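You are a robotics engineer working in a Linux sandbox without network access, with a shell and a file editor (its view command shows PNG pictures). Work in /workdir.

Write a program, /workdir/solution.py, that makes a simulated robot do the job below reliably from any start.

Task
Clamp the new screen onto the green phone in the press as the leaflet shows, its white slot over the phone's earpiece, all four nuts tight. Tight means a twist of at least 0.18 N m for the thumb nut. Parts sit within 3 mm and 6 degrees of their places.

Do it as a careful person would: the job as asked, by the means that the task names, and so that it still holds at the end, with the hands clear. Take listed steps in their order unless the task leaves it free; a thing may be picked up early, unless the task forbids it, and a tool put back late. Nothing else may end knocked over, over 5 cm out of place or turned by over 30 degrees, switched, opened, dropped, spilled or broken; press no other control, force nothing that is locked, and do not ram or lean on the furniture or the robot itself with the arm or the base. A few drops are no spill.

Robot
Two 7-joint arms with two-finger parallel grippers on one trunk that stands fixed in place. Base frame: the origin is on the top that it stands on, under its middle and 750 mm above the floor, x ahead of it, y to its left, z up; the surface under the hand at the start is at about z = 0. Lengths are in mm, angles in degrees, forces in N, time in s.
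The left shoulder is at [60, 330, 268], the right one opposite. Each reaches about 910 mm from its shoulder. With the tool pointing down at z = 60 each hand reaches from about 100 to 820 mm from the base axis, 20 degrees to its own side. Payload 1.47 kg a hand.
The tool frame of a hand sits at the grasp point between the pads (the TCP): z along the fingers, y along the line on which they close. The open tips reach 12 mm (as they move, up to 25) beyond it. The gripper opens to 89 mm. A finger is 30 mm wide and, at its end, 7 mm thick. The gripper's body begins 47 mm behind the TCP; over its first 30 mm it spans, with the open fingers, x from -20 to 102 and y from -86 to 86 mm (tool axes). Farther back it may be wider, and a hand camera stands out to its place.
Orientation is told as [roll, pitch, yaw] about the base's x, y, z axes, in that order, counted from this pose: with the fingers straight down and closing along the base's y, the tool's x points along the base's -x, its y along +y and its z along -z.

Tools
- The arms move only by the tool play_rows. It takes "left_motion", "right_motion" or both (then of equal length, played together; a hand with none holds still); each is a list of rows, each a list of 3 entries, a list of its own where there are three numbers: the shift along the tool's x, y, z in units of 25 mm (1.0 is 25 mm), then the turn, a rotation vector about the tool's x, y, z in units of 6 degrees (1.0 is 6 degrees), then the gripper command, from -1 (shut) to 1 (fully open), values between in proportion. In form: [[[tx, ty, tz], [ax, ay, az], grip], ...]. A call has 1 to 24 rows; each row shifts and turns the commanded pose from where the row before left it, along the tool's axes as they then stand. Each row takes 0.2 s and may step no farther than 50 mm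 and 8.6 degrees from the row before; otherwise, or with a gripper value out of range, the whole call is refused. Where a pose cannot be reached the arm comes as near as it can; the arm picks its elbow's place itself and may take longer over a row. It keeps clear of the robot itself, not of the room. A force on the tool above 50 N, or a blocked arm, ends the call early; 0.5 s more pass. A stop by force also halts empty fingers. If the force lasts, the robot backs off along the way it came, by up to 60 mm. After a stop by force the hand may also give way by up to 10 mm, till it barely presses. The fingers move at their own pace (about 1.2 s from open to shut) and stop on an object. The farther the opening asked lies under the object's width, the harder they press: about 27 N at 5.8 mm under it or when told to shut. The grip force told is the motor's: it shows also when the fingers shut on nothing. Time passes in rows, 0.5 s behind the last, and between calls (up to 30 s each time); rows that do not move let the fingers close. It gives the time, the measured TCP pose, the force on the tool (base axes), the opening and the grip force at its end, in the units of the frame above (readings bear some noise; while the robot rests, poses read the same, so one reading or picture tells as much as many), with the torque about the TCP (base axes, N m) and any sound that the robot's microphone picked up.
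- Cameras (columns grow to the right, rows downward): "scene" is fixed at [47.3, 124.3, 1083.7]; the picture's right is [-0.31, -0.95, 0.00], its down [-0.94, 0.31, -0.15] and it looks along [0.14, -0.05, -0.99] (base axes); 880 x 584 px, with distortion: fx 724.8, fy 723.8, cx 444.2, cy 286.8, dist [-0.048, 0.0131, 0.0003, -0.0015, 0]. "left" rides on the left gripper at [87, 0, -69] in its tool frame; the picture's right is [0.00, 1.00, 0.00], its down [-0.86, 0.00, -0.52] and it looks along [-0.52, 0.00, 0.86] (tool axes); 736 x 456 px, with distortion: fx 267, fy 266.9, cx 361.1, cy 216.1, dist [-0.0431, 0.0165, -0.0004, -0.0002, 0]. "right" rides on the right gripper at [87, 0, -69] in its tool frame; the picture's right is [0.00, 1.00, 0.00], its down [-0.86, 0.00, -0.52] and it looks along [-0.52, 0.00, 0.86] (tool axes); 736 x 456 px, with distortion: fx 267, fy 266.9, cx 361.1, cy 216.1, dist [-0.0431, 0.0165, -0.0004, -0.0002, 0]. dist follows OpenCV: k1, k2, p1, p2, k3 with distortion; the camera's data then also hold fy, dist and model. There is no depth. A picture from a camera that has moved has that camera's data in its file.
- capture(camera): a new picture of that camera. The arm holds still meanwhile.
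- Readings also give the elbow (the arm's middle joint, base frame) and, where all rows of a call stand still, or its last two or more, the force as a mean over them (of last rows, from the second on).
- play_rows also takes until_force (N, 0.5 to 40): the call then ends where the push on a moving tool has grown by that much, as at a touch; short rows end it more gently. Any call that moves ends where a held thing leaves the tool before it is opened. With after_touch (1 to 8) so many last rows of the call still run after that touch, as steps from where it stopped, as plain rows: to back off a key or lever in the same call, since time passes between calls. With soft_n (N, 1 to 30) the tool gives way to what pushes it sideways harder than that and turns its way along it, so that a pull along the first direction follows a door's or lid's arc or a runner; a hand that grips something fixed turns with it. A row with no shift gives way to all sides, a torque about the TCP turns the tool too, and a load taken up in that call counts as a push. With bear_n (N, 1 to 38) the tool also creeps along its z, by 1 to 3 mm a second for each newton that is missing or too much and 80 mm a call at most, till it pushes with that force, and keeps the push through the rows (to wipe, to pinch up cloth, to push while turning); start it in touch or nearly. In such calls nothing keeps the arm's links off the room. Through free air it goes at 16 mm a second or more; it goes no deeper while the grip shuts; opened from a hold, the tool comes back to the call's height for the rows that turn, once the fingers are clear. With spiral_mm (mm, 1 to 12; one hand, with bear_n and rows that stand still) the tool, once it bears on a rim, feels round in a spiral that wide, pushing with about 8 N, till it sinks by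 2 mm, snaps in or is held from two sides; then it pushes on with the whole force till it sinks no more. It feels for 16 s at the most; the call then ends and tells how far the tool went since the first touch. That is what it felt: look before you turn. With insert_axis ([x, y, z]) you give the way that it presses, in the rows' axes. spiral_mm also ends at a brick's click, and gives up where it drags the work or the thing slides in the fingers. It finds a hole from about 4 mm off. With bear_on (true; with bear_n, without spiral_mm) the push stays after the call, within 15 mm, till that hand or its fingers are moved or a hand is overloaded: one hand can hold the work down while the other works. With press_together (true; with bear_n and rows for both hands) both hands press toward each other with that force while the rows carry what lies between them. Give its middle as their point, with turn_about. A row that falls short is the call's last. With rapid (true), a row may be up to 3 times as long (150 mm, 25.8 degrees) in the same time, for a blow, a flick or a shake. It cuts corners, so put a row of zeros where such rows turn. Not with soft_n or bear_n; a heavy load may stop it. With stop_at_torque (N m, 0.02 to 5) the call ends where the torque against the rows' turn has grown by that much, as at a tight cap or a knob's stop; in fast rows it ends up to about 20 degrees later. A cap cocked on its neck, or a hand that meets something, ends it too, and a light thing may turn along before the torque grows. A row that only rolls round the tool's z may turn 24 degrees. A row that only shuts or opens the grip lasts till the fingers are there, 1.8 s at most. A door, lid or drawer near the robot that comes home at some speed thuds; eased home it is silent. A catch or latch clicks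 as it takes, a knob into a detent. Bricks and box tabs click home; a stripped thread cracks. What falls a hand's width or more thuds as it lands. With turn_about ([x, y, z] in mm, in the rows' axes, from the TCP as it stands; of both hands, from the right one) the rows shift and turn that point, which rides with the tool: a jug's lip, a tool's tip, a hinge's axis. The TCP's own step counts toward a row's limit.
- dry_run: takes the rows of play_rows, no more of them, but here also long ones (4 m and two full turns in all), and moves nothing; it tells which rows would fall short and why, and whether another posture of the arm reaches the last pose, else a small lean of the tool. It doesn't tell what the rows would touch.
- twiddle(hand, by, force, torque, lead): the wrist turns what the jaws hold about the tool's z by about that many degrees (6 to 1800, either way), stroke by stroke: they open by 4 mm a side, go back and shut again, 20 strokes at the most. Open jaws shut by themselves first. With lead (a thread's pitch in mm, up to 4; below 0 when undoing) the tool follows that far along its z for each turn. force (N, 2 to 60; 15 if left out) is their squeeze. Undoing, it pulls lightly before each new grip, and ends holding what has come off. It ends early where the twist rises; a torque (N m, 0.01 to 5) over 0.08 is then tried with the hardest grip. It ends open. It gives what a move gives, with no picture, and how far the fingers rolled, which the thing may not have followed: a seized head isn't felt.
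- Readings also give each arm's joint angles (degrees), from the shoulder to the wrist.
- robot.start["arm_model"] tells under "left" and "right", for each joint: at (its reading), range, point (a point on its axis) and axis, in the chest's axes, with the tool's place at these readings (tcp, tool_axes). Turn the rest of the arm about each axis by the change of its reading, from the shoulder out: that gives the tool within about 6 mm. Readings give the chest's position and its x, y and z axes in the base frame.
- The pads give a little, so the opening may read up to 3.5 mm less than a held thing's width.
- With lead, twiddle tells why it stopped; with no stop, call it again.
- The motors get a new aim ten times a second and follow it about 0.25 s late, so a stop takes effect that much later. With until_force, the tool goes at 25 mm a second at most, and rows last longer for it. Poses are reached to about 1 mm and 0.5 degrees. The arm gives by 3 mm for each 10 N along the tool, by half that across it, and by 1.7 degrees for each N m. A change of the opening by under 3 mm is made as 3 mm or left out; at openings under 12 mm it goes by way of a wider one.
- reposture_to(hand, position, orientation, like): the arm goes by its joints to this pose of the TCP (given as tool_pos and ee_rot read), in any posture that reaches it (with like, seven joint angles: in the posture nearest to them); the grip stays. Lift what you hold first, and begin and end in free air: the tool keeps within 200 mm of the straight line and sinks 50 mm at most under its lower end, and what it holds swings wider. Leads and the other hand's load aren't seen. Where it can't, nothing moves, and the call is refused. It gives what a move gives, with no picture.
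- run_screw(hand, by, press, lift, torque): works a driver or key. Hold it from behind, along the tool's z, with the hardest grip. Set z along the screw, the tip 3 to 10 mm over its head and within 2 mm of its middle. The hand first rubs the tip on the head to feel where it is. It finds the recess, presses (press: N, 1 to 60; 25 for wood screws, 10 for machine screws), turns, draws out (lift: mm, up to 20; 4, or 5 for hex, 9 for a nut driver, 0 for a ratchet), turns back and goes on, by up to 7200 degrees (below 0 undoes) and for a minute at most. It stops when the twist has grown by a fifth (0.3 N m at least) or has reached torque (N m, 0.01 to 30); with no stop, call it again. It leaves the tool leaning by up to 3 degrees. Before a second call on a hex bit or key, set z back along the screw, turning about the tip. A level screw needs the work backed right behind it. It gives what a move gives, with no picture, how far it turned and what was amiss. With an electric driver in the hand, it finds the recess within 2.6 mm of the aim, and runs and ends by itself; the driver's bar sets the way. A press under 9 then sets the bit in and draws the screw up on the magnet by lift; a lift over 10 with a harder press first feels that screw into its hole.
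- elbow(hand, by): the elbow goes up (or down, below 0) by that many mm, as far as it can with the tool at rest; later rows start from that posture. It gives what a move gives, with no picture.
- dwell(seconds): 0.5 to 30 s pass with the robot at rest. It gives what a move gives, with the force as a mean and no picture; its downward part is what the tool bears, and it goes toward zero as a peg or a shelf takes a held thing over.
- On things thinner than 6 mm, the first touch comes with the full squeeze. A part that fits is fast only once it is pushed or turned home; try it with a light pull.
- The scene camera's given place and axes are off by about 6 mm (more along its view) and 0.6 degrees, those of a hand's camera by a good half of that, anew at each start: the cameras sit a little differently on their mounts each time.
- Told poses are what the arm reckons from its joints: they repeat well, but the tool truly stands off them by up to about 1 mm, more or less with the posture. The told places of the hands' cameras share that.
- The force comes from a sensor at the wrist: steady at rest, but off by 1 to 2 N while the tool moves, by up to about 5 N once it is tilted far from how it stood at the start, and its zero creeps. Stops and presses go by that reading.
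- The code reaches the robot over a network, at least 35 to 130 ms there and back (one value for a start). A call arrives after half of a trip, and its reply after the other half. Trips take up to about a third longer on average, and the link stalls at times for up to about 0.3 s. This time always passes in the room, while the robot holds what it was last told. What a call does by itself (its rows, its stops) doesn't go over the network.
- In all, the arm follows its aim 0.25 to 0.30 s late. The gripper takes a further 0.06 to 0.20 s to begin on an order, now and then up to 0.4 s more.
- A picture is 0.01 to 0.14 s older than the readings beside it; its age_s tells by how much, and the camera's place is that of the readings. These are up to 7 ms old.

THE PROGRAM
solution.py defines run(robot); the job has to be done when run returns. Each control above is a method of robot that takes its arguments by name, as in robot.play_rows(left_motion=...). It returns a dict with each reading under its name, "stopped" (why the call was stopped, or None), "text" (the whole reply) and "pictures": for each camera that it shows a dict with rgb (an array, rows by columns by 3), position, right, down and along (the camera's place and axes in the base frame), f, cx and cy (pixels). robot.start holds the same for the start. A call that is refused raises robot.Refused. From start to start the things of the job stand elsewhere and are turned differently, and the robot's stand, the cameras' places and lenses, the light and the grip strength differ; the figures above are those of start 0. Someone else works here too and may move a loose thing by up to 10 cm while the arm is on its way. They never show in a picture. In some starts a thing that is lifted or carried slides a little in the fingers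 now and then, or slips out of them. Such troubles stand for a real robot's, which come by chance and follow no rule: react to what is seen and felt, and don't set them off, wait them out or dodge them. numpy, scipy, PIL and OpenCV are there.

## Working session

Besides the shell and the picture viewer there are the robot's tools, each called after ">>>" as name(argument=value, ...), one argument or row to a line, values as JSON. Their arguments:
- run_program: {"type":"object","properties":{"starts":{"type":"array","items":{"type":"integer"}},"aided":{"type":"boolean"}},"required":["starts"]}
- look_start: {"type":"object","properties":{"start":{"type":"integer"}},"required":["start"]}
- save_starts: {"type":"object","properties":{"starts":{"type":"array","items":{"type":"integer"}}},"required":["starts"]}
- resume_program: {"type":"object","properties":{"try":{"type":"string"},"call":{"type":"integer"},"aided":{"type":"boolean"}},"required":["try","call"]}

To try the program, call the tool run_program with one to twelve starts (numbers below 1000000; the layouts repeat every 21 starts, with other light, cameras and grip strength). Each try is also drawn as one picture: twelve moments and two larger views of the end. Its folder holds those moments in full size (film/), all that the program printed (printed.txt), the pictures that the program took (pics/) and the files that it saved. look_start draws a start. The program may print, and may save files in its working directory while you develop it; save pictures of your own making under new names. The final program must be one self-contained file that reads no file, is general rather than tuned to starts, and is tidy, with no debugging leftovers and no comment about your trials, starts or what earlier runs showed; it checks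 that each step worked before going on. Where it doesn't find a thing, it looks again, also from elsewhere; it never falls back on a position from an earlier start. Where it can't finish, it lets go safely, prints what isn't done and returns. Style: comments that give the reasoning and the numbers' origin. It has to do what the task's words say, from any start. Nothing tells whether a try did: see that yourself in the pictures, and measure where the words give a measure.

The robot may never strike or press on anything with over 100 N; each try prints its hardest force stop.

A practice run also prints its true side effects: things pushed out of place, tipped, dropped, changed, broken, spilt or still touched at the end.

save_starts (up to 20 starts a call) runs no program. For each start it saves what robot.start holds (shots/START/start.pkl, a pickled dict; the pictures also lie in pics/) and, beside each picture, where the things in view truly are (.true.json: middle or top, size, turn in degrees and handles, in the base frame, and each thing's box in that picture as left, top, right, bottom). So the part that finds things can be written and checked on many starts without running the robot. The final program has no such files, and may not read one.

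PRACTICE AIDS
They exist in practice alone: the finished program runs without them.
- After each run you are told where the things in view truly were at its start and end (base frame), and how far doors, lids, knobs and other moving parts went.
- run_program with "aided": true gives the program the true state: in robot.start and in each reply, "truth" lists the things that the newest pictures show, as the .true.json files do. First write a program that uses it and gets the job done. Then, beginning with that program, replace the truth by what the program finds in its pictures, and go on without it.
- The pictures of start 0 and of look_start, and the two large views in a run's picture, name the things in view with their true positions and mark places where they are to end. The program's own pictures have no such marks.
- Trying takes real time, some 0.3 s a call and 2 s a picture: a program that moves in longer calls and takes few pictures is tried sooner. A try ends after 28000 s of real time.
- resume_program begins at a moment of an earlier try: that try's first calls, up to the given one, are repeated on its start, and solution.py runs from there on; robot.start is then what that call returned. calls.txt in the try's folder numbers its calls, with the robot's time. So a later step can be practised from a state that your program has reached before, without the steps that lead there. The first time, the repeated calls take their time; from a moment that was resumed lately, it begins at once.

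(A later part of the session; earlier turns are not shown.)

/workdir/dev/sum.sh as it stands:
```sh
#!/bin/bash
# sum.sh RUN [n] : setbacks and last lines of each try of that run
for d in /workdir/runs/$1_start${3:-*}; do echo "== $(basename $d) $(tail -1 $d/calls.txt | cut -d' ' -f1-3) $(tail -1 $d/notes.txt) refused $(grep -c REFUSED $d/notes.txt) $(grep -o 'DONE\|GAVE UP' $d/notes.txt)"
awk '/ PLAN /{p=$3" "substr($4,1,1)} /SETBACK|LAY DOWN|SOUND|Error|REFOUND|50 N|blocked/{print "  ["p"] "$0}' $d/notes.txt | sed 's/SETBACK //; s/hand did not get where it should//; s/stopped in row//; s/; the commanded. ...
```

>>> run_program(
  starts=[148,159,165],
  aided=true,
)

```text
start 148: the program ran to its end; ended at 1594 s after 570 calls; force stops 0; side effects: none; picture: runs/035_start148/film.png
truly, at the start (base frame, mm): press base middle [345.0, 363.0, 32.0], turned 140.0 degrees; corner stop middle [435.0, 65.0, 10.0], turned -86.0 degrees; corner stop middle [303.0, 169.0, 10.0], turned -65.0 degrees; corner stop middle [181.0, 451.0, 10.0], turned 180.0 degrees; corner stop middle [174.0, 385.0, 10.0], turned -38.0 degrees; silicone pad middle [462.0, 165.0, 3.0], turned -88.0 degrees; screenless phone middle [159.0, 569.0, 4.0], turned -176.0 degrees; new screen middle [354.0, 580.0, 13.0], turned -90.0 degrees; press plate middle [440.0, 581.0, 5.0], turned -111.0 degrees; clamp bar middle [337.0, 225.0, 6.0], turned -90.0 degrees; clamp bar middle [68.0, 203.0, 6.0], turned -108.0 degrees; thick washer middle [242.0, 103.0, 12.0], turned -90.0 degrees; thick washer middle [306.0, 103.0, 12.0], turned -92.0 degrees; thick washer middle [342.0, 103.0, 12.0], turned -90.0 degrees; thick washer middle [392.0, 103.0, 12.0], turned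 -90.0 degrees; thumb nut middle [82.0, 62.0, 8.0], turned 100.0 degrees
truly, at the end (base frame, mm): press base middle [343.0, 362.0, 32.0], turned 141.0 degrees; corner stop middle [415.0, 344.0, 24.0], turned -40.0 degrees; corner stop middle [374.0, 294.0, 24.0], turned -129.0 degrees; corner stop middle [270.0, 379.0, 24.0], turned 141.0 degrees; corner stop middle [311.0, 430.0, 24.0], turned 51.0 degrees; silicone pad middle [343.0, 362.0, 16.0], turned -39.0 degrees; screenless phone middle [343.0, 362.0, 23.0], turned 141.0 degrees; new screen middle [343.0, 362.0, 27.0], turned 141.0 degrees; press plate middle [344.0, 362.0, 33.0], turned 141.0 degrees; clamp bar middle [374.0, 336.0, 44.0], turned -40.0 degrees; clamp bar middle [312.0, 387.0, 44.0], turned -39.0 degrees; thick washer middle [282.0, 349.0, 52.0], turned -69.0 degrees; thick washer middle [342.0, 424.0, 52.0], turned -41.0 degrees; thick washer middle [344.0, 299.0, 52.0], turned -70.0 degrees; thick washer middle [404.0, 373.0, 52.0], turned -41.0 degrees; thumb nut middle [281.0, 350.0, 62.0], turned 111.0 degrees
The screen is clamped on the phone, and all four nuts are tight.

start 159: the program ran to its end; ended at 2163 s after 856 calls; force stops 0; side effects: none; picture: runs/035_start159/film.png
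truly, at the start (base frame, mm): press base middle [148.0, -111.0, 32.0], turned 175.0 degrees; corner stop middle [142.0, 21.0, 10.0], turned -75.0 degrees; corner stop middle [242.0, -351.0, 10.0], turned -24.0 degrees; corner stop middle [184.0, -262.0, 10.0], turned -96.0 degrees; corner stop middle [202.0, 6.0, 10.0], turned -114.0 degrees; silicone pad middle [464.0, -210.0, 3.0], turned -93.0 degrees; screenless phone middle [198.0, 213.0, 4.0], turned -85.0 degrees; new screen middle [354.0, 180.0, 13.0], turned -90.0 degrees; press plate middle [452.0, 125.0, 5.0], turned -76.0 degrees; clamp bar middle [351.0, -162.0, 6.0], turned -91.0 degrees; clamp bar middle [424.0, -96.0, 6.0], turned -106.0 degrees; thick washer middle [242.0, -297.0, 12.0], turned -90.0 degrees; thick washer middle [292.0, -297.0, 12.0], turned -90.0 degrees; thick washer middle [342.0, -297.0, 12.0], turned -90.0 degrees; thick washer middle [392.0, -297.0, 12.0], turned -90.0 degrees; thumb nut middle [389.0, -410.0, 8.0], turned 159.0 degrees
truly, at the end (base frame, mm): press base middle [147.0, -109.0, 32.0], turned 175.0 degrees; corner stop middle [212.0, -147.0, 24.0], turned -95.0 degrees; corner stop middle [83.0, -71.0, 24.0], turned 85.0 degrees; corner stop middle [78.0, -136.0, 24.0], turned 174.0 degrees; corner stop middle [217.0, -82.0, 24.0], turned -4.0 degrees; silicone pad middle [147.0, -110.0, 16.0], turned 175.0 degrees; screenless phone middle [148.0, -109.0, 23.0], turned -5.0 degrees; new screen middle [148.0, -110.0, 26.0], turned -5.0 degrees; press plate middle [148.0, -108.0, 33.0], turned 176.0 degrees; clamp bar middle [108.0, -105.0, 44.0], turned 175.0 degrees; clamp bar middle [188.0, -113.0, 44.0], turned 175.0 degrees; thick washer middle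 [112.0, -58.0, 52.0], turned -96.0 degrees; thick washer middle [183.0, -159.0, 52.0], turned -96.0 degrees; thick washer middle [192.0, -64.0, 52.0], turned -97.0 degrees; thumb nut middle [104.0, -153.0, 61.0], turned 31.0 degrees; thumb nut middle [112.0, -58.0, 62.0], turned -33.0 degrees
The screen is clamped on the phone, and all four nuts are tight.

start 165: the program ran to its end; ended at 1723 s after 645 calls; force stops 0; side effects: none; picture: runs/035_start165/film.png
truly, at the start (base frame, mm): press base middle [299.0, 378.0, 32.0], turned -92.0 degrees; corner stop middle [191.0, 332.0, 10.0], turned -71.0 degrees; corner stop middle [108.0, 490.0, 10.0], turned 105.0 degrees; corner stop middle [65.0, 190.0, 10.0], turned -7.0 degrees; corner stop middle [164.0, 230.0, 10.0], turned -168.0 degrees; silicone pad middle [417.0, 170.0, 3.0], turned -90.0 degrees; screenless phone middle [154.0, 643.0, 4.0], turned 14.0 degrees; new screen middle [302.0, 583.0, 13.0], turned -94.0 degrees; press plate middle [411.0, 607.0, 5.0], turned -80.0 degrees; clamp bar middle [168.0, 454.0, 6.0], turned -6.0 degrees; clamp bar middle [425.0, 314.0, 6.0], turned -30.0 degrees; thick washer middle [192.0, 103.0, 12.0], turned -90.0 degrees; thick washer middle [242.0, 103.0, 12.0], turned -90.0 degrees; thick washer middle [292.0, 103.0, 12.0], turned -90.0 degrees; thick washer middle [342.0, 103.0, 12.0], turned -90.0 degrees; thumb nut middle [483.0, 74.0, 8.0], turned -21.0 degrees
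truly, at the end (base frame, mm): press base middle [299.0, 378.0, 32.0], turned -92.0 degrees; corner stop middle [330.0, 309.0, 26.0], turned -93.0 degrees; corner stop middle [270.0, 447.0, 24.0], turned 89.0 degrees; corner stop middle [265.0, 312.0, 24.0], turned 178.0 degrees; corner stop middle [334.0, 444.0, 24.0], turned 0.0 degrees; silicone pad middle [301.0, 378.0, 16.0], turned -92.0 degrees; screenless phone middle [300.0, 378.0, 23.0], turned -92.0 degrees; press plate middle [300.0, 377.0, 33.0], turned -91.0 degrees; clamp bar middle [297.0, 338.0, 44.0], turned -91.0 degrees; clamp bar middle [302.0, 417.0, 44.0], turned -92.0 degrees; thick washer middle [253.0, 420.0, 51.0], turned -123.0 degrees; thick washer middle [251.0, 339.0, 51.0], turned -55.0 degrees; thick washer middle [347.0, 335.0, 52.0], turned -33.0 degrees; thick washer middle [349.0, 416.0, 52.0], turned -38.0 degrees; thumb nut middle [346.0, 336.0, 62.0], turned -8.0 degrees; thumb nut middle [250.0, 340.0, 61.0], turned 27.0 degrees
The screen is clamped on the phone, and all four nuts are tight.
```

```bash
cd /workdir; dev/sum.sh 035 12
```

```text
== 035_start148 570 1594.0 s cpu 53 refused 0 DONE
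== 035_start159 850 2163.0 s cpu 164 refused 6 DONE
  [stop l] 127 LAY DOWN None
  [stop l] 129 the stop has slid in the fingers
  [stop l] 152 REFOUND stop [83 -127 14.0] 0.00 None 0.69 [[[90 -137 24] 0 14.0]]
  [stop l] 177 LAY DOWN [145 -8.7 0.00]
  [stop l] 181 the stop is not where it was
  [stop l] 188 REFOUND stop [145 -9.0 0.00] 0.00 None 0.81 [[[154 -1.0 10.0] 0 0.00]]
  [stop l] 200 LAY DOWN [145 -8.7 0.00]
  [stop l] 204 the stop is not where it was
  [stop l] 212 REFOUND stop [144 -9.6 0.00] 0.00 None 0.81 [[[153 -2.0 10.0] 0 0.00]]
  [stop l] 240 the left  ( 8 : the held thing left the tool; the com
  [stop l] 247 REFOUND stop [116 -98 14.0] 0.00 None 0.85 [[[124 -90 24] 0 14.0]]
  [stop r] 301 the right  ( 11 : the held thing left the tool; the 
== 035_start165 645 1722.9 s cpu 68 refused 0 DONE
  [nut l] 440 the nut is not where it was
  [nut l] 447 REFOUND nut [391 86 0.00] 0.00 None 0.87 [[[391 85 8.0] 0 0.00]]
```

```bash
cd /workdir; ls; ls bak; mkdir -p bak/035 && cp src/*.py bak/035/; wc -l src/*.py; cat dev/build.sh; cat dev/sum.sh; cat dev/nt.sh
```

```text
__pycache__
bak
dev
pics
runs
shots
show_truth.py
solution.py
src
start0
025
027
028
033
   138 src/a_geometry.py
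   184 src/b_shapes.py
   238 src/c_vision.py
   328 src/d_finding.py
   155 src/e_room.py
   293 src/f_arms.py
   253 src/g_plans.py
   255 src/h_bench.py
    94 src/i_planner.py
   206 src/j_errand.py
   188 src/k_job.py
  2332 total
#!/bin/bash
# build.sh dev [inject-dict] -> with logging; build.sh -> final (note() lines removed)
cd /workdir
if [ "$1" = dev ]; then cat src/*.py dev/tail.py | sed "s/^#INJECT/INJECT = dict($2)/" > solution.py
else cat src/*.py | grep -v '^ *note(' > solution.py; fi
python3 -m py_compile solution.py && wc -l solution.py
#!/bin/bash
# sum.sh RUN [n] : setbacks and last lines of each try of that run
for d in /workdir/runs/$1_start${3:-*}; do echo "== $(basename $d) $(tail -1 $d/calls.txt | cut -d' ' -f1-3) $(tail -1 $d/notes.txt) refused $(grep -c REFUSED $d/notes.txt) $(grep -o 'DONE\|GAVE UP' $d/notes.txt)"
awk '/ PLAN /{p=$3" "substr($4,1,1)} /SETBACK|LAY DOWN|SOUND|Error|REFOUND|50 N|blocked/{print "  ["p"] "$0}' $d/notes.txt | sed 's/SETBACK //; s/hand did not get where it should//; s/stopped in row//; s/; the commanded.*//; s/(left hand)//; s/(right hand)//' | cut -c1-125 | head -${2:-14}; done
#!/bin/bash
# nt.sh RUN from to : notes in that range of calls
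awk -v a=$2 -v b=$3 '$1>=a && $1<=b' /workdir/runs/$1/notes.txt | grep -v '^    \|STOP play_rows . (.* it sank' | sed 's/stopped in row.*//; s/ 0\.00 0\.00 0\.00//' | cut -c1-140
```

```bash
cd /workdir; cat src/a_*.py src/b_*.py src/c_*.py
```

```text
"""Builds up the phone press as its leaflet shows: corner stops, pad, phone, screen, plate, bars, washers
and nuts, and then tightens the nuts crosswise.

The hands' cameras survey the table and are calibrated on the parts themselves. Each part is measured
again from close by, carried by whichever arm reaches both it and its seat (or else by way of the table),
set in by feel, and checked in a picture. A part that was moved or has slipped is searched for, and
turned back on its feet if need be.
"""
import collections
import contextlib
import functools
import itertools
import re

import cv2
import numpy as np
from scipy import ndimage
from scipy.spatial import ConvexHull
from scipy.spatial.transform import Rotation


# --------------------------------------------------------------------------------------
# Poses: 4 x 4 matrices, in mm; angles are in degrees throughout.
# --------------------------------------------------------------------------------------

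def frame(position=(0, 0, 0), axes=None):
    pose = np.eye(4)
    pose[:3, 3] = position
    if axes is not None:
        pose[:3, :3] = axes
    return pose


def shift(x=0.0, y=0.0, z=0.0):
    return frame((x, y, z))


def twist(motion):
    """A pose from six numbers: a shift and a rotation vector."""
    return frame(motion[:3], cv2.Rodrigues(np.radians(np.array(motion[3:], float)))[0])


def untwist(pose):
    return np.r_[pose[:3, 3], Rotation.from_matrix(pose[:3, :3]).as_rotvec(degrees=True)]


def turn(x=0.0, y=0.0, z=0.0):
    return twist((0, 0, 0, x, y, z))


def upright(x, y, yaw=0.0, z=0.0):
    return twist((x, y, z, 0, 0, yaw))


def inverse(pose):
    return np.linalg.inv(pose)


def nudged(pose, motion):
    """The pose shifted along the base's axes, and turned about them where it stands."""
    step = twist(motion)
    return frame(place_of(pose) + place_of(step), step[:3, :3] @ pose[:3, :3])


def tilt_up(way):
    """The least turn that makes a direction point straight up."""
    axis = np.cross(way, (0, 0, 1))
    angle = np.degrees(np.arctan2(norm(axis), way[2]))
    return turn(*angle * unit(axis)) if norm(axis) > 1e-6 else turn(x=angle)


def apply(pose, points):
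    return np.asarray(points, float) @ pose[:3, :3].T + pose[:3, 3]


def place_of(pose):
    return pose[:3, 3]


def yaw_of(pose):
    return np.degrees(np.arctan2(pose[1, 0], pose[0, 0]))


def lean_of(pose):
    """How far a pose's z axis is from the vertical, up or down."""
    return np.degrees(np.arccos(min(1.0, abs(pose[2, 2]))))


def wrap(angle, period=360.0):
    return (angle + period / 2) % period - period / 2


def norm(vectors):
    return np.linalg.norm(vectors, axis=-1)


def unit(vectors):
    return vectors / np.maximum(norm(vectors), 1e-9)[..., None]


def apart(a, b):
    """The distance and the angle between two poses."""
    step = untwist(inverse(a) @ b)
    return norm(step[:3]), norm(step[3:])


def blend(a, b, share):
    return a @ twist(share * untwist(inverse(a) @ b))


def raised(pose, by):
    return shift(z=by) @ pose


def at_least(pose, z):
    return raised(pose, max(z - pose[2, 3], 0))


def backed(tool, by):
    """A tool's pose drawn back along its fingers."""
    return tool @ shift(z=-by)


def ramp(value, zero, one):
    """A soft threshold: 0 at `zero` and beyond, 1 at `one` and beyond."""
    return np.clip((value - zero) / (one - zero), 0, 1)


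# The tool with its fingers straight down, from which the robot counts its orientation.
DOWN = turn(y=180)


def tool_pose(position, roll_pitch_yaw):
    return frame(position, Rotation.from_euler('xyz', roll_pitch_yaw, degrees=True).as_matrix()) @ DOWN


def roll_pitch_yaw(pose):
    return Rotation.from_matrix((pose @ DOWN)[:3, :3]).as_euler('xyz', degrees=True)


# --------------------------------------------------------------------------------------
# Shapes. All sizes were measured in close pictures of the kit and of the hand.
# --------------------------------------------------------------------------------------

def oblong(length, width, radius=0.0, at=(0, 0)):
    """The outline of a rectangle with rounded corners, anticlockwise."""
    points = []
    for k, (sx, sy) in enumerate(((1, 1), (-1, 1), (-1, -1), (1, -1))):
        for angle in np.radians(90 * k + np.linspace(0, 90, 4 if radius else 1)):
            points.append((sx * (length / 2 - radius) + radius * np.cos(angle),
                           sy * (width / 2 - radius) + radius * np.sin(angle)))
    return np.array(points) + at


def disc(diameter, at=(0, 0), sides=24):
    """A polygon whose sides, where edges are sampled, touch the circle."""
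    angles = np.arange(sides) * 2 * np.pi / sides
    return diameter / 2 / np.cos(np.pi / sides) * np.c_[np.cos(angles), np.sin(angles)] + at


def at_height(outline, z):
    return np.c_[outline, np.full(len(outline), float(z))]


def prism(outline, low, high):
    return np.r_[at_height(outline, low), at_height(outline, high)]


class Shape:
    """Convex solids, which hide and obstruct, and samples of the edges that pictures show.

    An edge sample is a point, the edge's direction, the normals of the two faces that meet
    there, and 1 if the edge is sharp or 0 if it shows only as an outline.
    """

    def __init__(self, spacing=4.0):
        self.spacing = spacing
        self.corners, self.planes = [], []
        self.edges = np.zeros((0, 13))

    def solid(self, corners):
        self.corners.append(corners)
        self.planes.append(np.unique(ConvexHull(corners).equations.round(6), axis=0))
        return self

    def edge(self, a, b, normal1, normal2, sharp=1):
        # Long edges are sampled more thinly, so that short ones keep their say in a fit.
        count = int(np.clip(round(norm(b - a) / self.spacing), 1, 14))
        points = a + (b - a) * ((np.arange(count) + 0.5) / count)[:, None]
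        rest = np.r_[unit(b - a), normal1, normal2, sharp]
        self.edges = np.r_[self.edges, np.c_[points, np.tile(rest, (count, 1))]]

    def walls(self, *levels):
        """The edges of an upright body that is given as (outline, z) from its foot up."""
        rings = [at_height(outline, z) for outline, z in levels]
        count = len(rings[0])
        sides = [unit(np.cross(np.roll(a, -1, 0) - a, b - a)) for a, b in zip(rings, rings[1:])]
        faces = [np.tile((0, 0, -1), (count, 1))] + sides + [np.tile((0, 0, 1), (count, 1))]
        for k, ring in enumerate(rings):
            for i in range(count):
                j = (i + 1) % count
                if faces[k][i] @ faces[k + 1][i] < 0.99:
                    self.edge(ring[i], ring[j], faces[k][i], faces[k + 1][i])
                if k and ring[0, 2] - rings[k - 1][0, 2] > 3:
                    self.edge(rings[k - 1][j], ring[j], faces[k][i], faces[k][j],
                              faces[k][i] @ faces[k][j] < 0.5)
        return self

    def body(self, *levels):
        return self.solid(np.concatenate([at_height(*level) for level in levels])).walls(*levels)

    def block(self, outline, low, high):
        return self.body((outline, low), (outline, high))

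    def mark(self, outline, z, facing=1):
        """The rim of a hole or of a patch on a face that looks up (or down)."""
        rim = at_height(outline, z)
        for a, b in zip(rim, np.roll(rim, -1, 0)):
            self.edge(a, b, (0, 0, facing), (0, 0, facing))
        return self

    def hides(self, eye, points):
        """Which of the points lie in or behind a solid, seen from `eye` (all in own axes)."""
        hidden = np.zeros(len(points), bool)
        for planes in self.planes:
            # Shrunk by 0.3 mm, so that a solid doesn't hide the edges on its own faces.
            start = planes[:, :3] @ eye + planes[:, 3] + 0.3
            rate = (points - eye) @ planes[:, :3].T
            rate[abs(rate) < 1e-9] = 1e-9
            enter = np.where(rate < 0, -start / rate, 0).max(1)
            leave = np.where(rate > 0, -start / rate, 1).min(1)
            hidden |= np.maximum(enter, 0) < np.minimum(leave, 1)
        return hidden


BASE_TOP, PEG_TOP, STUD_TOP = 14.0, 27.0, 64.0
CORNERS = ((1, 1), (-1, 1), (-1, -1), (1, -1))
PEGS = np.array(CORNERS) * (75.5, 40.5)
STUDS = np.array(CORNERS) * (40.0, 48.0)


def press_shape():
    shape = Shape().block(oblong(190, 130, 6), 0, BASE_TOP)
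    for peg, stud in zip(PEGS, STUDS):
        shape.body((oblong(8, 8, at=peg), BASE_TOP), (oblong(8, 8, at=peg), PEG_TOP - 2),
                   (oblong(6, 6, at=peg), PEG_TOP))
        shape.body((disc(7.5, stud, 12), BASE_TOP), (disc(7.5, stud, 12), STUD_TOP - 2),
                   (disc(6, stud, 12), STUD_TOP))
    return shape


def stop_shape():
    """A square socket at the origin; its arms reach along -x and -y and are chamfered inside."""
    def outline(inner):
        return np.array([(8, 8), (-8, 8), (-8, 1), (-24, 1), (-24, inner), (inner, inner),
                         (inner, -24), (1, -24), (1, -8), (8, -8)], float)
    shape = Shape(2.5).walls((outline(-8), 0), (outline(-8), 16.6), (outline(-5.6), 19))
    for block in (oblong(16, 16), oblong(25, 9, at=(-11.5, -3.5)), oblong(9, 25, at=(-3.5, -11.5))):
        shape.solid(np.r_[prism(block, 0, 16.6), at_height(np.where(block == -8, -5.6, block), 19)])
    return shape.mark(oblong(8.4, 8.4), 19).mark(oblong(8.4, 8.4), 0, -1)


def holed(shape, diameter, height, places=((0, 0),)):
    for at in places:
        shape.mark(disc(diameter, at, 16), height).mark(disc(diameter, at, 16), 0, -1)
    return shape


PANEL, BATTERY = oblong(104, 54, at=(-7.7, 0)), oblong(24, 14, at=(-31.7, 0))
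EARPIECE, SLOT = oblong(5, 18, at=(57.7, 0)), oblong(3.2, 18, at=(57.8, 0))
SHAPES = {
    'press': press_shape(),
    'stop': stop_shape(),
    'pad': Shape().block(oblong(132, 62, 6), 0, 6),
    'phone': Shape().block(oblong(134, 64, 7), 0, 8).mark(PANEL, 6.5).mark(BATTERY, 6.5).mark(EARPIECE, 6.5),
    'screen': Shape().block(oblong(131, 61, 6), 0, 2).mark(SLOT, 2),
    'plate': Shape().block(oblong(132, 62, 6.5), 0, 10),
    'bar': holed(Shape().block(oblong(124, 24), 0, 12), 10, 12, ((48, 0), (-48, 0))),
    'washer': holed(Shape().block(disc(20), 0, 4), 9, 4),
    'nut': holed(Shape().block(disc(16), 0, 6).block(disc(28), 6, 16), 8.8, 16),
}

HEIGHT = {kind: max(corners[:, 2].max() for corners in shape.corners) for kind, shape in SHAPES.items()}


def lowest_point(kind, pose):
    return apply(pose, np.concatenate(SHAPES[kind].corners))[:, 2].min()


def lying(kind, up):
    """A part's pose on the table with that direction of its own pointing up, its middle over the origin."""
    corners = apply(tilt_up(up), np.concatenate(SHAPES[kind].corners))
    return shift(*-corners.mean(0)[:2], -corners[:, 2].min()) @ tilt_up(up)


OPEN = 89.0


def tip_reach(opening):
    """How far the tips stand beyond the TCP: the fingers swing on links of 55 mm."""
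    return np.sqrt(55 ** 2 - ((opening - 17.9) / 2) ** 2) - 29.6


def finger_sections(opening):
    """A finger's sections from its tip up, as (half width, inner y, outer y, z) at both ends."""
    y, z = opening / 2, tip_reach(opening)
    return (((15, y, y + 7.5, z), (15, y, y + 7.5, z - 7)),
            ((15, y, y + 14, z - 7), (15, y, y + 17, z - 42)),
            ((19, y, y + 17, z - 42), (19, y, y + 36, z - 62)),
            ((19, y, y + 36, z - 62), (19, min(y, 20), y + 42, -77)))


@functools.lru_cache(maxsize=None)
def hand_shape(opening, margin=1.5):
    """What of the hand its own camera sees, grown by a margin, in the tool frame."""
    shape = Shape().solid(prism(oblong(66 + 2 * margin, 120), -140, margin - 47))
    for side in (1, -1):
        for section in finger_sections(opening):
            shape.solid(np.array([(sx * (half + margin), side * y, z + grow * margin)
                                  for (half, inner, outer, z), grow in zip(section, (1, -1))
                                  for sx in (1, -1) for y in (inner - margin, outer + margin)]))
    return shape


# --------------------------------------------------------------------------------------
# Pictures, and fitting shapes to their edges.
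# --------------------------------------------------------------------------------------

# A hand's camera in the tool frame, as the robot's readings give it.
CAMERA = frame((87, 0, -70), np.array([(0, 1, 0), (-0.8560, 0, -0.5170), (-0.5170, 0, 0.8560)]).T)


class Mount:
    """What is learnt of a hand's camera: how it sits, how the arm stands off, how it sees the wood."""

    def __init__(self):
        self.camera, self.arm = np.eye(4), np.eye(4)
        self.known = False
        self.wood = None


class View:
    """A picture of a hand's camera."""

    def __init__(self, picture, mount, opening):
        self.rgb = picture['rgb']
        axes = np.array([picture['right'], picture['down'], picture['along']]).T
        self.told = frame(picture['position'], Rotation.from_matrix(axes).as_matrix())
        self.mount, self.opening = mount, opening
        self.focal = np.array([picture['f'], picture.get('fy', picture['f'])])
        self.centre = np.array([picture['cx'], picture['cy']])
        self.distortion = picture.get('dist', (0, 0, 0, 0, 0))
        # Blur mixes light, not pixel values: only in linear light does an edge stay in its place.
        self.light = cv2.GaussianBlur((self.rgb.astype(np.float32) / 255) ** 2.2, (0, 0), 0.6)
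        self.cache = {}

    @property
    def pose(self):
        return self.mount.arm @ self.told @ self.mount.camera

    @property
    def tool(self):
        return self.mount.arm @ self.told @ inverse(CAMERA)

    @property
    def hand(self):
        """The hand as a thing that hides others; widely, while the camera's place on it is unsure."""
        return hand_shape(round(self.opening), 1.5 if self.mount.known else 6.0), self.tool

    def pixels(self, points, camera=None):
        """Where points of the base frame show; those behind the camera fall far outside."""
        camera = self.pose if camera is None else camera
        seen = (points - camera[:3, 3]) @ camera[:3, :3]
        depth = np.maximum(seen[..., 2], 1e-3)
        x, y = seen[..., 0] / depth, seen[..., 1] / depth
        k1, k2, p1, p2, k3 = self.distortion
        r = np.minimum(x * x + y * y, 4.0)
        radial = 1 + r * (k1 + r * (k2 + r * k3))
        bent = np.stack([x * radial + 2 * p1 * x * y + p2 * (r + 2 * x * x),
                         y * radial + p1 * (r + 2 * y * y) + 2 * p2 * x * y], -1)
        return np.clip(self.centre + self.focal * bent, -1e4, 1e4)

    def within(self, pixels, margin=4):
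        size = np.array(self.rgb.shape[1::-1])
        return ((pixels > margin) & (pixels < size - 1 - margin)).all(-1)

    def cover(self, things):
        """A picture that is 1 where the things, each a (shape, pose), stand."""
        mask = np.zeros(self.rgb.shape[:2], np.uint8)
        camera = self.pose
        for shape, pose in things:
            for corners in shape.corners:
                # Filled with points, as the lens bends long edges and parts may lie behind it.
                pairs = corners[:, None] + (corners - corners[:, None]) * np.linspace(0, 0.5, 5)[:, None, None, None]
                points = apply(pose, (pairs if len(corners) <= 8 else corners).reshape(-1, 3))
                points = points[(points - place_of(camera)) @ camera[:3, 2] > 10]
                if len(points):
                    fill(mask, self.pixels(points, camera))
        return mask

    @property
    def open_view(self):
        """1 where the picture isn't taken up by the hand."""
        if self.cache.get('known') != self.mount.known:
            self.cache.update(known=self.mount.known, open=1 - self.cover([self.hand]).astype(np.float32))
        return self.cache['open']

    @property
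    def tints(self):
        """Red over green, blue over green and brightness, as logarithms: shade changes only the last."""
        red, green, blue = cv2.split(np.log(self.light + 0.004))
        return np.dstack([red - green, blue - green, (red + green + blue) / 3])

    def colour(self, name):
        """How much each pixel looks like that stuff, from 0 to 1."""
        if name not in self.cache:
            self.cache.update(colours(*cv2.split(self.tints - self.mount.wood)))
        return self.cache[name]


def colours(red, blue, bright):
    """Sorts tints that are taken relative to the table's wood, which undoes a camera's colour cast.

    As (red, blue) the stuffs lie at: yellow plastic and brass (0, -1.4), the pad (1.5, 0), the bars
    (-2, 1.9), the press (-0.85, 0.8), and all that is white, grey or black (-0.45, 0.6). The
    thresholds run about midway between them. Brass that glares drifts to (-0.55, 0), and the wood's
    grain runs out to (0.18, -0.32).
    """
    grain = np.clip((0.18 * red - 0.32 * blue) / 0.135, -0.3, 1)
    wood = ramp(np.hypot(red - 0.18 * grain, blue + 0.32 * grain), 0.32, 0.18)
    # Light and dark are judged against the wood nearby, since the lighting is uneven.
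    bright = bright - cv2.blur(wood * bright, (101, 101)) / (cv2.blur(wood, (101, 101)) + 0.05)
    grey = ramp(np.hypot(red + 0.55, blue - 0.7), 0.6, 0.4)
    teal = grey * ramp(red, -0.55, -0.7) * ramp(bright, -2.0, -1.4)
    orange = ramp(red, 0.35, 0.55) * ramp(red, 1.3, 1.1) * ramp(blue, 0.0, -0.2)
    found = {
        'wood': wood,
        'yellow': ramp(-blue - 1.2 * np.clip(red, -0.55, 0), 0.42, 0.75) * ramp(red, 0.9, 0.6),
        'red': ramp(red, 0.8, 1.15) * ramp(blue, -0.6, -0.35),
        'blue': ramp(blue, 1.1, 1.45),
        'teal': teal,
        'orange': orange,
        'dark': grey * ramp(bright, -1.0, -1.6),
        'light': grey * ramp(bright, -1.5, -0.9),
        'white': grey * ramp(red, -0.7, -0.55) * ramp(bright, -0.5, 0.2),
        'grey': np.maximum(grey, orange),
    }
    return {name: share.astype(np.float32) for name, share in found.items()}


def fill(mask, pixels):
    cv2.fillConvexPoly(mask, cv2.convexHull((16 * pixels).round().astype(np.int32)), 1, shift=4)


def sample(image, pixels, outside=0.0, smooth=cv2.INTER_LINEAR):
    """The image's values at an array of pixel places of two dimensions."""
    return cv2.remap(image, pixels.astype(np.float32), None, smooth,
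                     borderMode=cv2.BORDER_CONSTANT, borderValue=(outside,) * 4)


def hidden_by(things, eye, points):
    hidden = np.zeros(len(points), bool)
    for shape, pose in things:
        back = inverse(pose)
        hidden |= shape.hides(apply(back, eye), apply(back, points))
    return hidden


class Sight:
    """The edges of one shape that one view shows, and where the picture has them. With `behind`,
    only those that this thing would hide if it were there."""

    def __init__(self, view, shape, pose, others=(), behind=None):
        self.view = view
        eye = place_of(view.pose)
        own_eye = apply(inverse(pose), eye)
        edges = shape.edges
        toward = unit(own_eye - edges[:, :3])
        facing1, facing2 = (toward * edges[:, 6:9]).sum(1), (toward * edges[:, 9:12]).sum(1)
        shows = ((facing1 > 0) != (facing2 > 0)) | ((edges[:, 12] > 0) & (np.maximum(facing1, facing2) > 0))
        edges = edges[shows]
        points = apply(pose, edges[:, :3])
        clear = ~shape.hides(own_eye, edges[:, :3]) | (edges[:, 6:9] == edges[:, 9:12]).all(1)
        total = clear.sum()
        clear &= view.within(view.pixels(points)) & ~hidden_by([view.hand, *others], eye, points)
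        self.share = clear.sum() / max(total, 1)
        if behind:
            clear &= hidden_by([behind], eye, points)
        self.points, self.ways = edges[clear, :3], edges[clear, 3:6]
        self.weight = np.zeros(len(self.points))

    def seek(self, pose, camera, reach):
        """Finds each sample's edge in the picture, at most `reach` pixels across from it."""
        view = self.view
        pixels = view.pixels(apply(pose, self.points), camera)
        along = unit(view.pixels(apply(pose, self.points + 0.1 * self.ways), camera) - pixels)
        self.across = along[:, ::-1] * (-1, 1)
        steps = np.arange(-reach - 1, reach + 1.01, 0.5)
        lines = pixels[:, None] + self.across[:, None] * steps[:, None]
        profile = sum(sample(view.light, lines + k * along[:, None], smooth=cv2.INTER_CUBIC) for k in (-1, 0, 1)) / 3
        # The step in the light, relative to the light there: about 1 for a plain edge.
        slope = norm(profile[:, 2:] - profile[:, :-2]) * 4 / (abs(profile.mean((1, 2)))[:, None] + 0.006) ** 0.75
        before, here, after, steps = slope[:, :-2], slope[:, 1:-1], slope[:, 2:], steps[2:-2]
        merit = np.where((here >= before) & (here > after), here * np.exp(-(steps / reach) ** 2), 0)
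        best = np.arange(len(merit)), merit.argmax(1)
        bend = np.minimum(before[best] - 2 * here[best] + after[best], -1e-6)
        offset = steps[best[1]] + 0.25 * (before[best] - after[best]) / bend
        strength = np.where(merit[best] > 0, here[best], 0)
        self.weight = np.where(strength > 0.3, np.minimum(strength / 1.5, 1), 0)
        self.found = pixels + self.across * np.clip(offset, -reach, reach)[:, None]

    def misses(self, pose, camera):
        return ((self.view.pixels(apply(pose, self.points), camera) - self.found) * self.across).sum(1)


def adjust(sights, poses, spread, reaches):
    """Finds the numbers x for which the shapes' edges lie best on the pictures' edges.

    poses(x) gives a (shape's pose, camera's pose) for each sight. `spread` is how far each
    number is expected to be from zero; zero holds it. The search narrows through `reaches`.
    """
    spread = np.array(spread, float)
    x, free = np.zeros(len(spread)), np.flatnonzero(spread)
    used = [k for k, sight in enumerate(sights) if len(sight.points)]

    def misses(x):
        pairs = poses(x)
        return np.concatenate([sights[k].misses(*pairs[k]) for k in used])

    for reach in reaches if used else ():
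        pairs = poses(x)
        for k in used:
            sights[k].seek(*pairs[k], reach)
        trust = np.concatenate([sights[k].weight for k in used]) ** 2
        miss = misses(x)
        slopes = np.array([(misses(x + 0.01 * np.eye(len(x))[i]) - miss) / 0.01 for i in free]).T
        step = np.zeros(len(free))
        for _ in range(5):
            # Cauchy weights shed the samples that found another edge. A sample counts as good to a
            # pixel only, because neighbouring samples share their errors.
            weight = trust / (1 + ((miss + slopes @ step) / (reach / 4)) ** 2)
            prior = spread[free] ** -2.0
            step = -np.linalg.solve(slopes.T @ (slopes * weight[:, None]) + np.diag(prior),
                                    slopes.T @ (weight * miss) + prior * x[free])
        x[free] += step
    return x


def hits(sights, pose):
    """For each sample of the edges in view, whether the picture has it within a pixel of its place."""
    found = []
    for sight in sights:
        if len(sight.points):
            sight.seek(pose, None, 2.0)
            found.extend((sight.weight > 0) & (abs(sight.misses(pose, None)) < 0.9))
    return found


def agreement(sights, pose):
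    return np.mean(hits(sights, pose) or 0.0)
```

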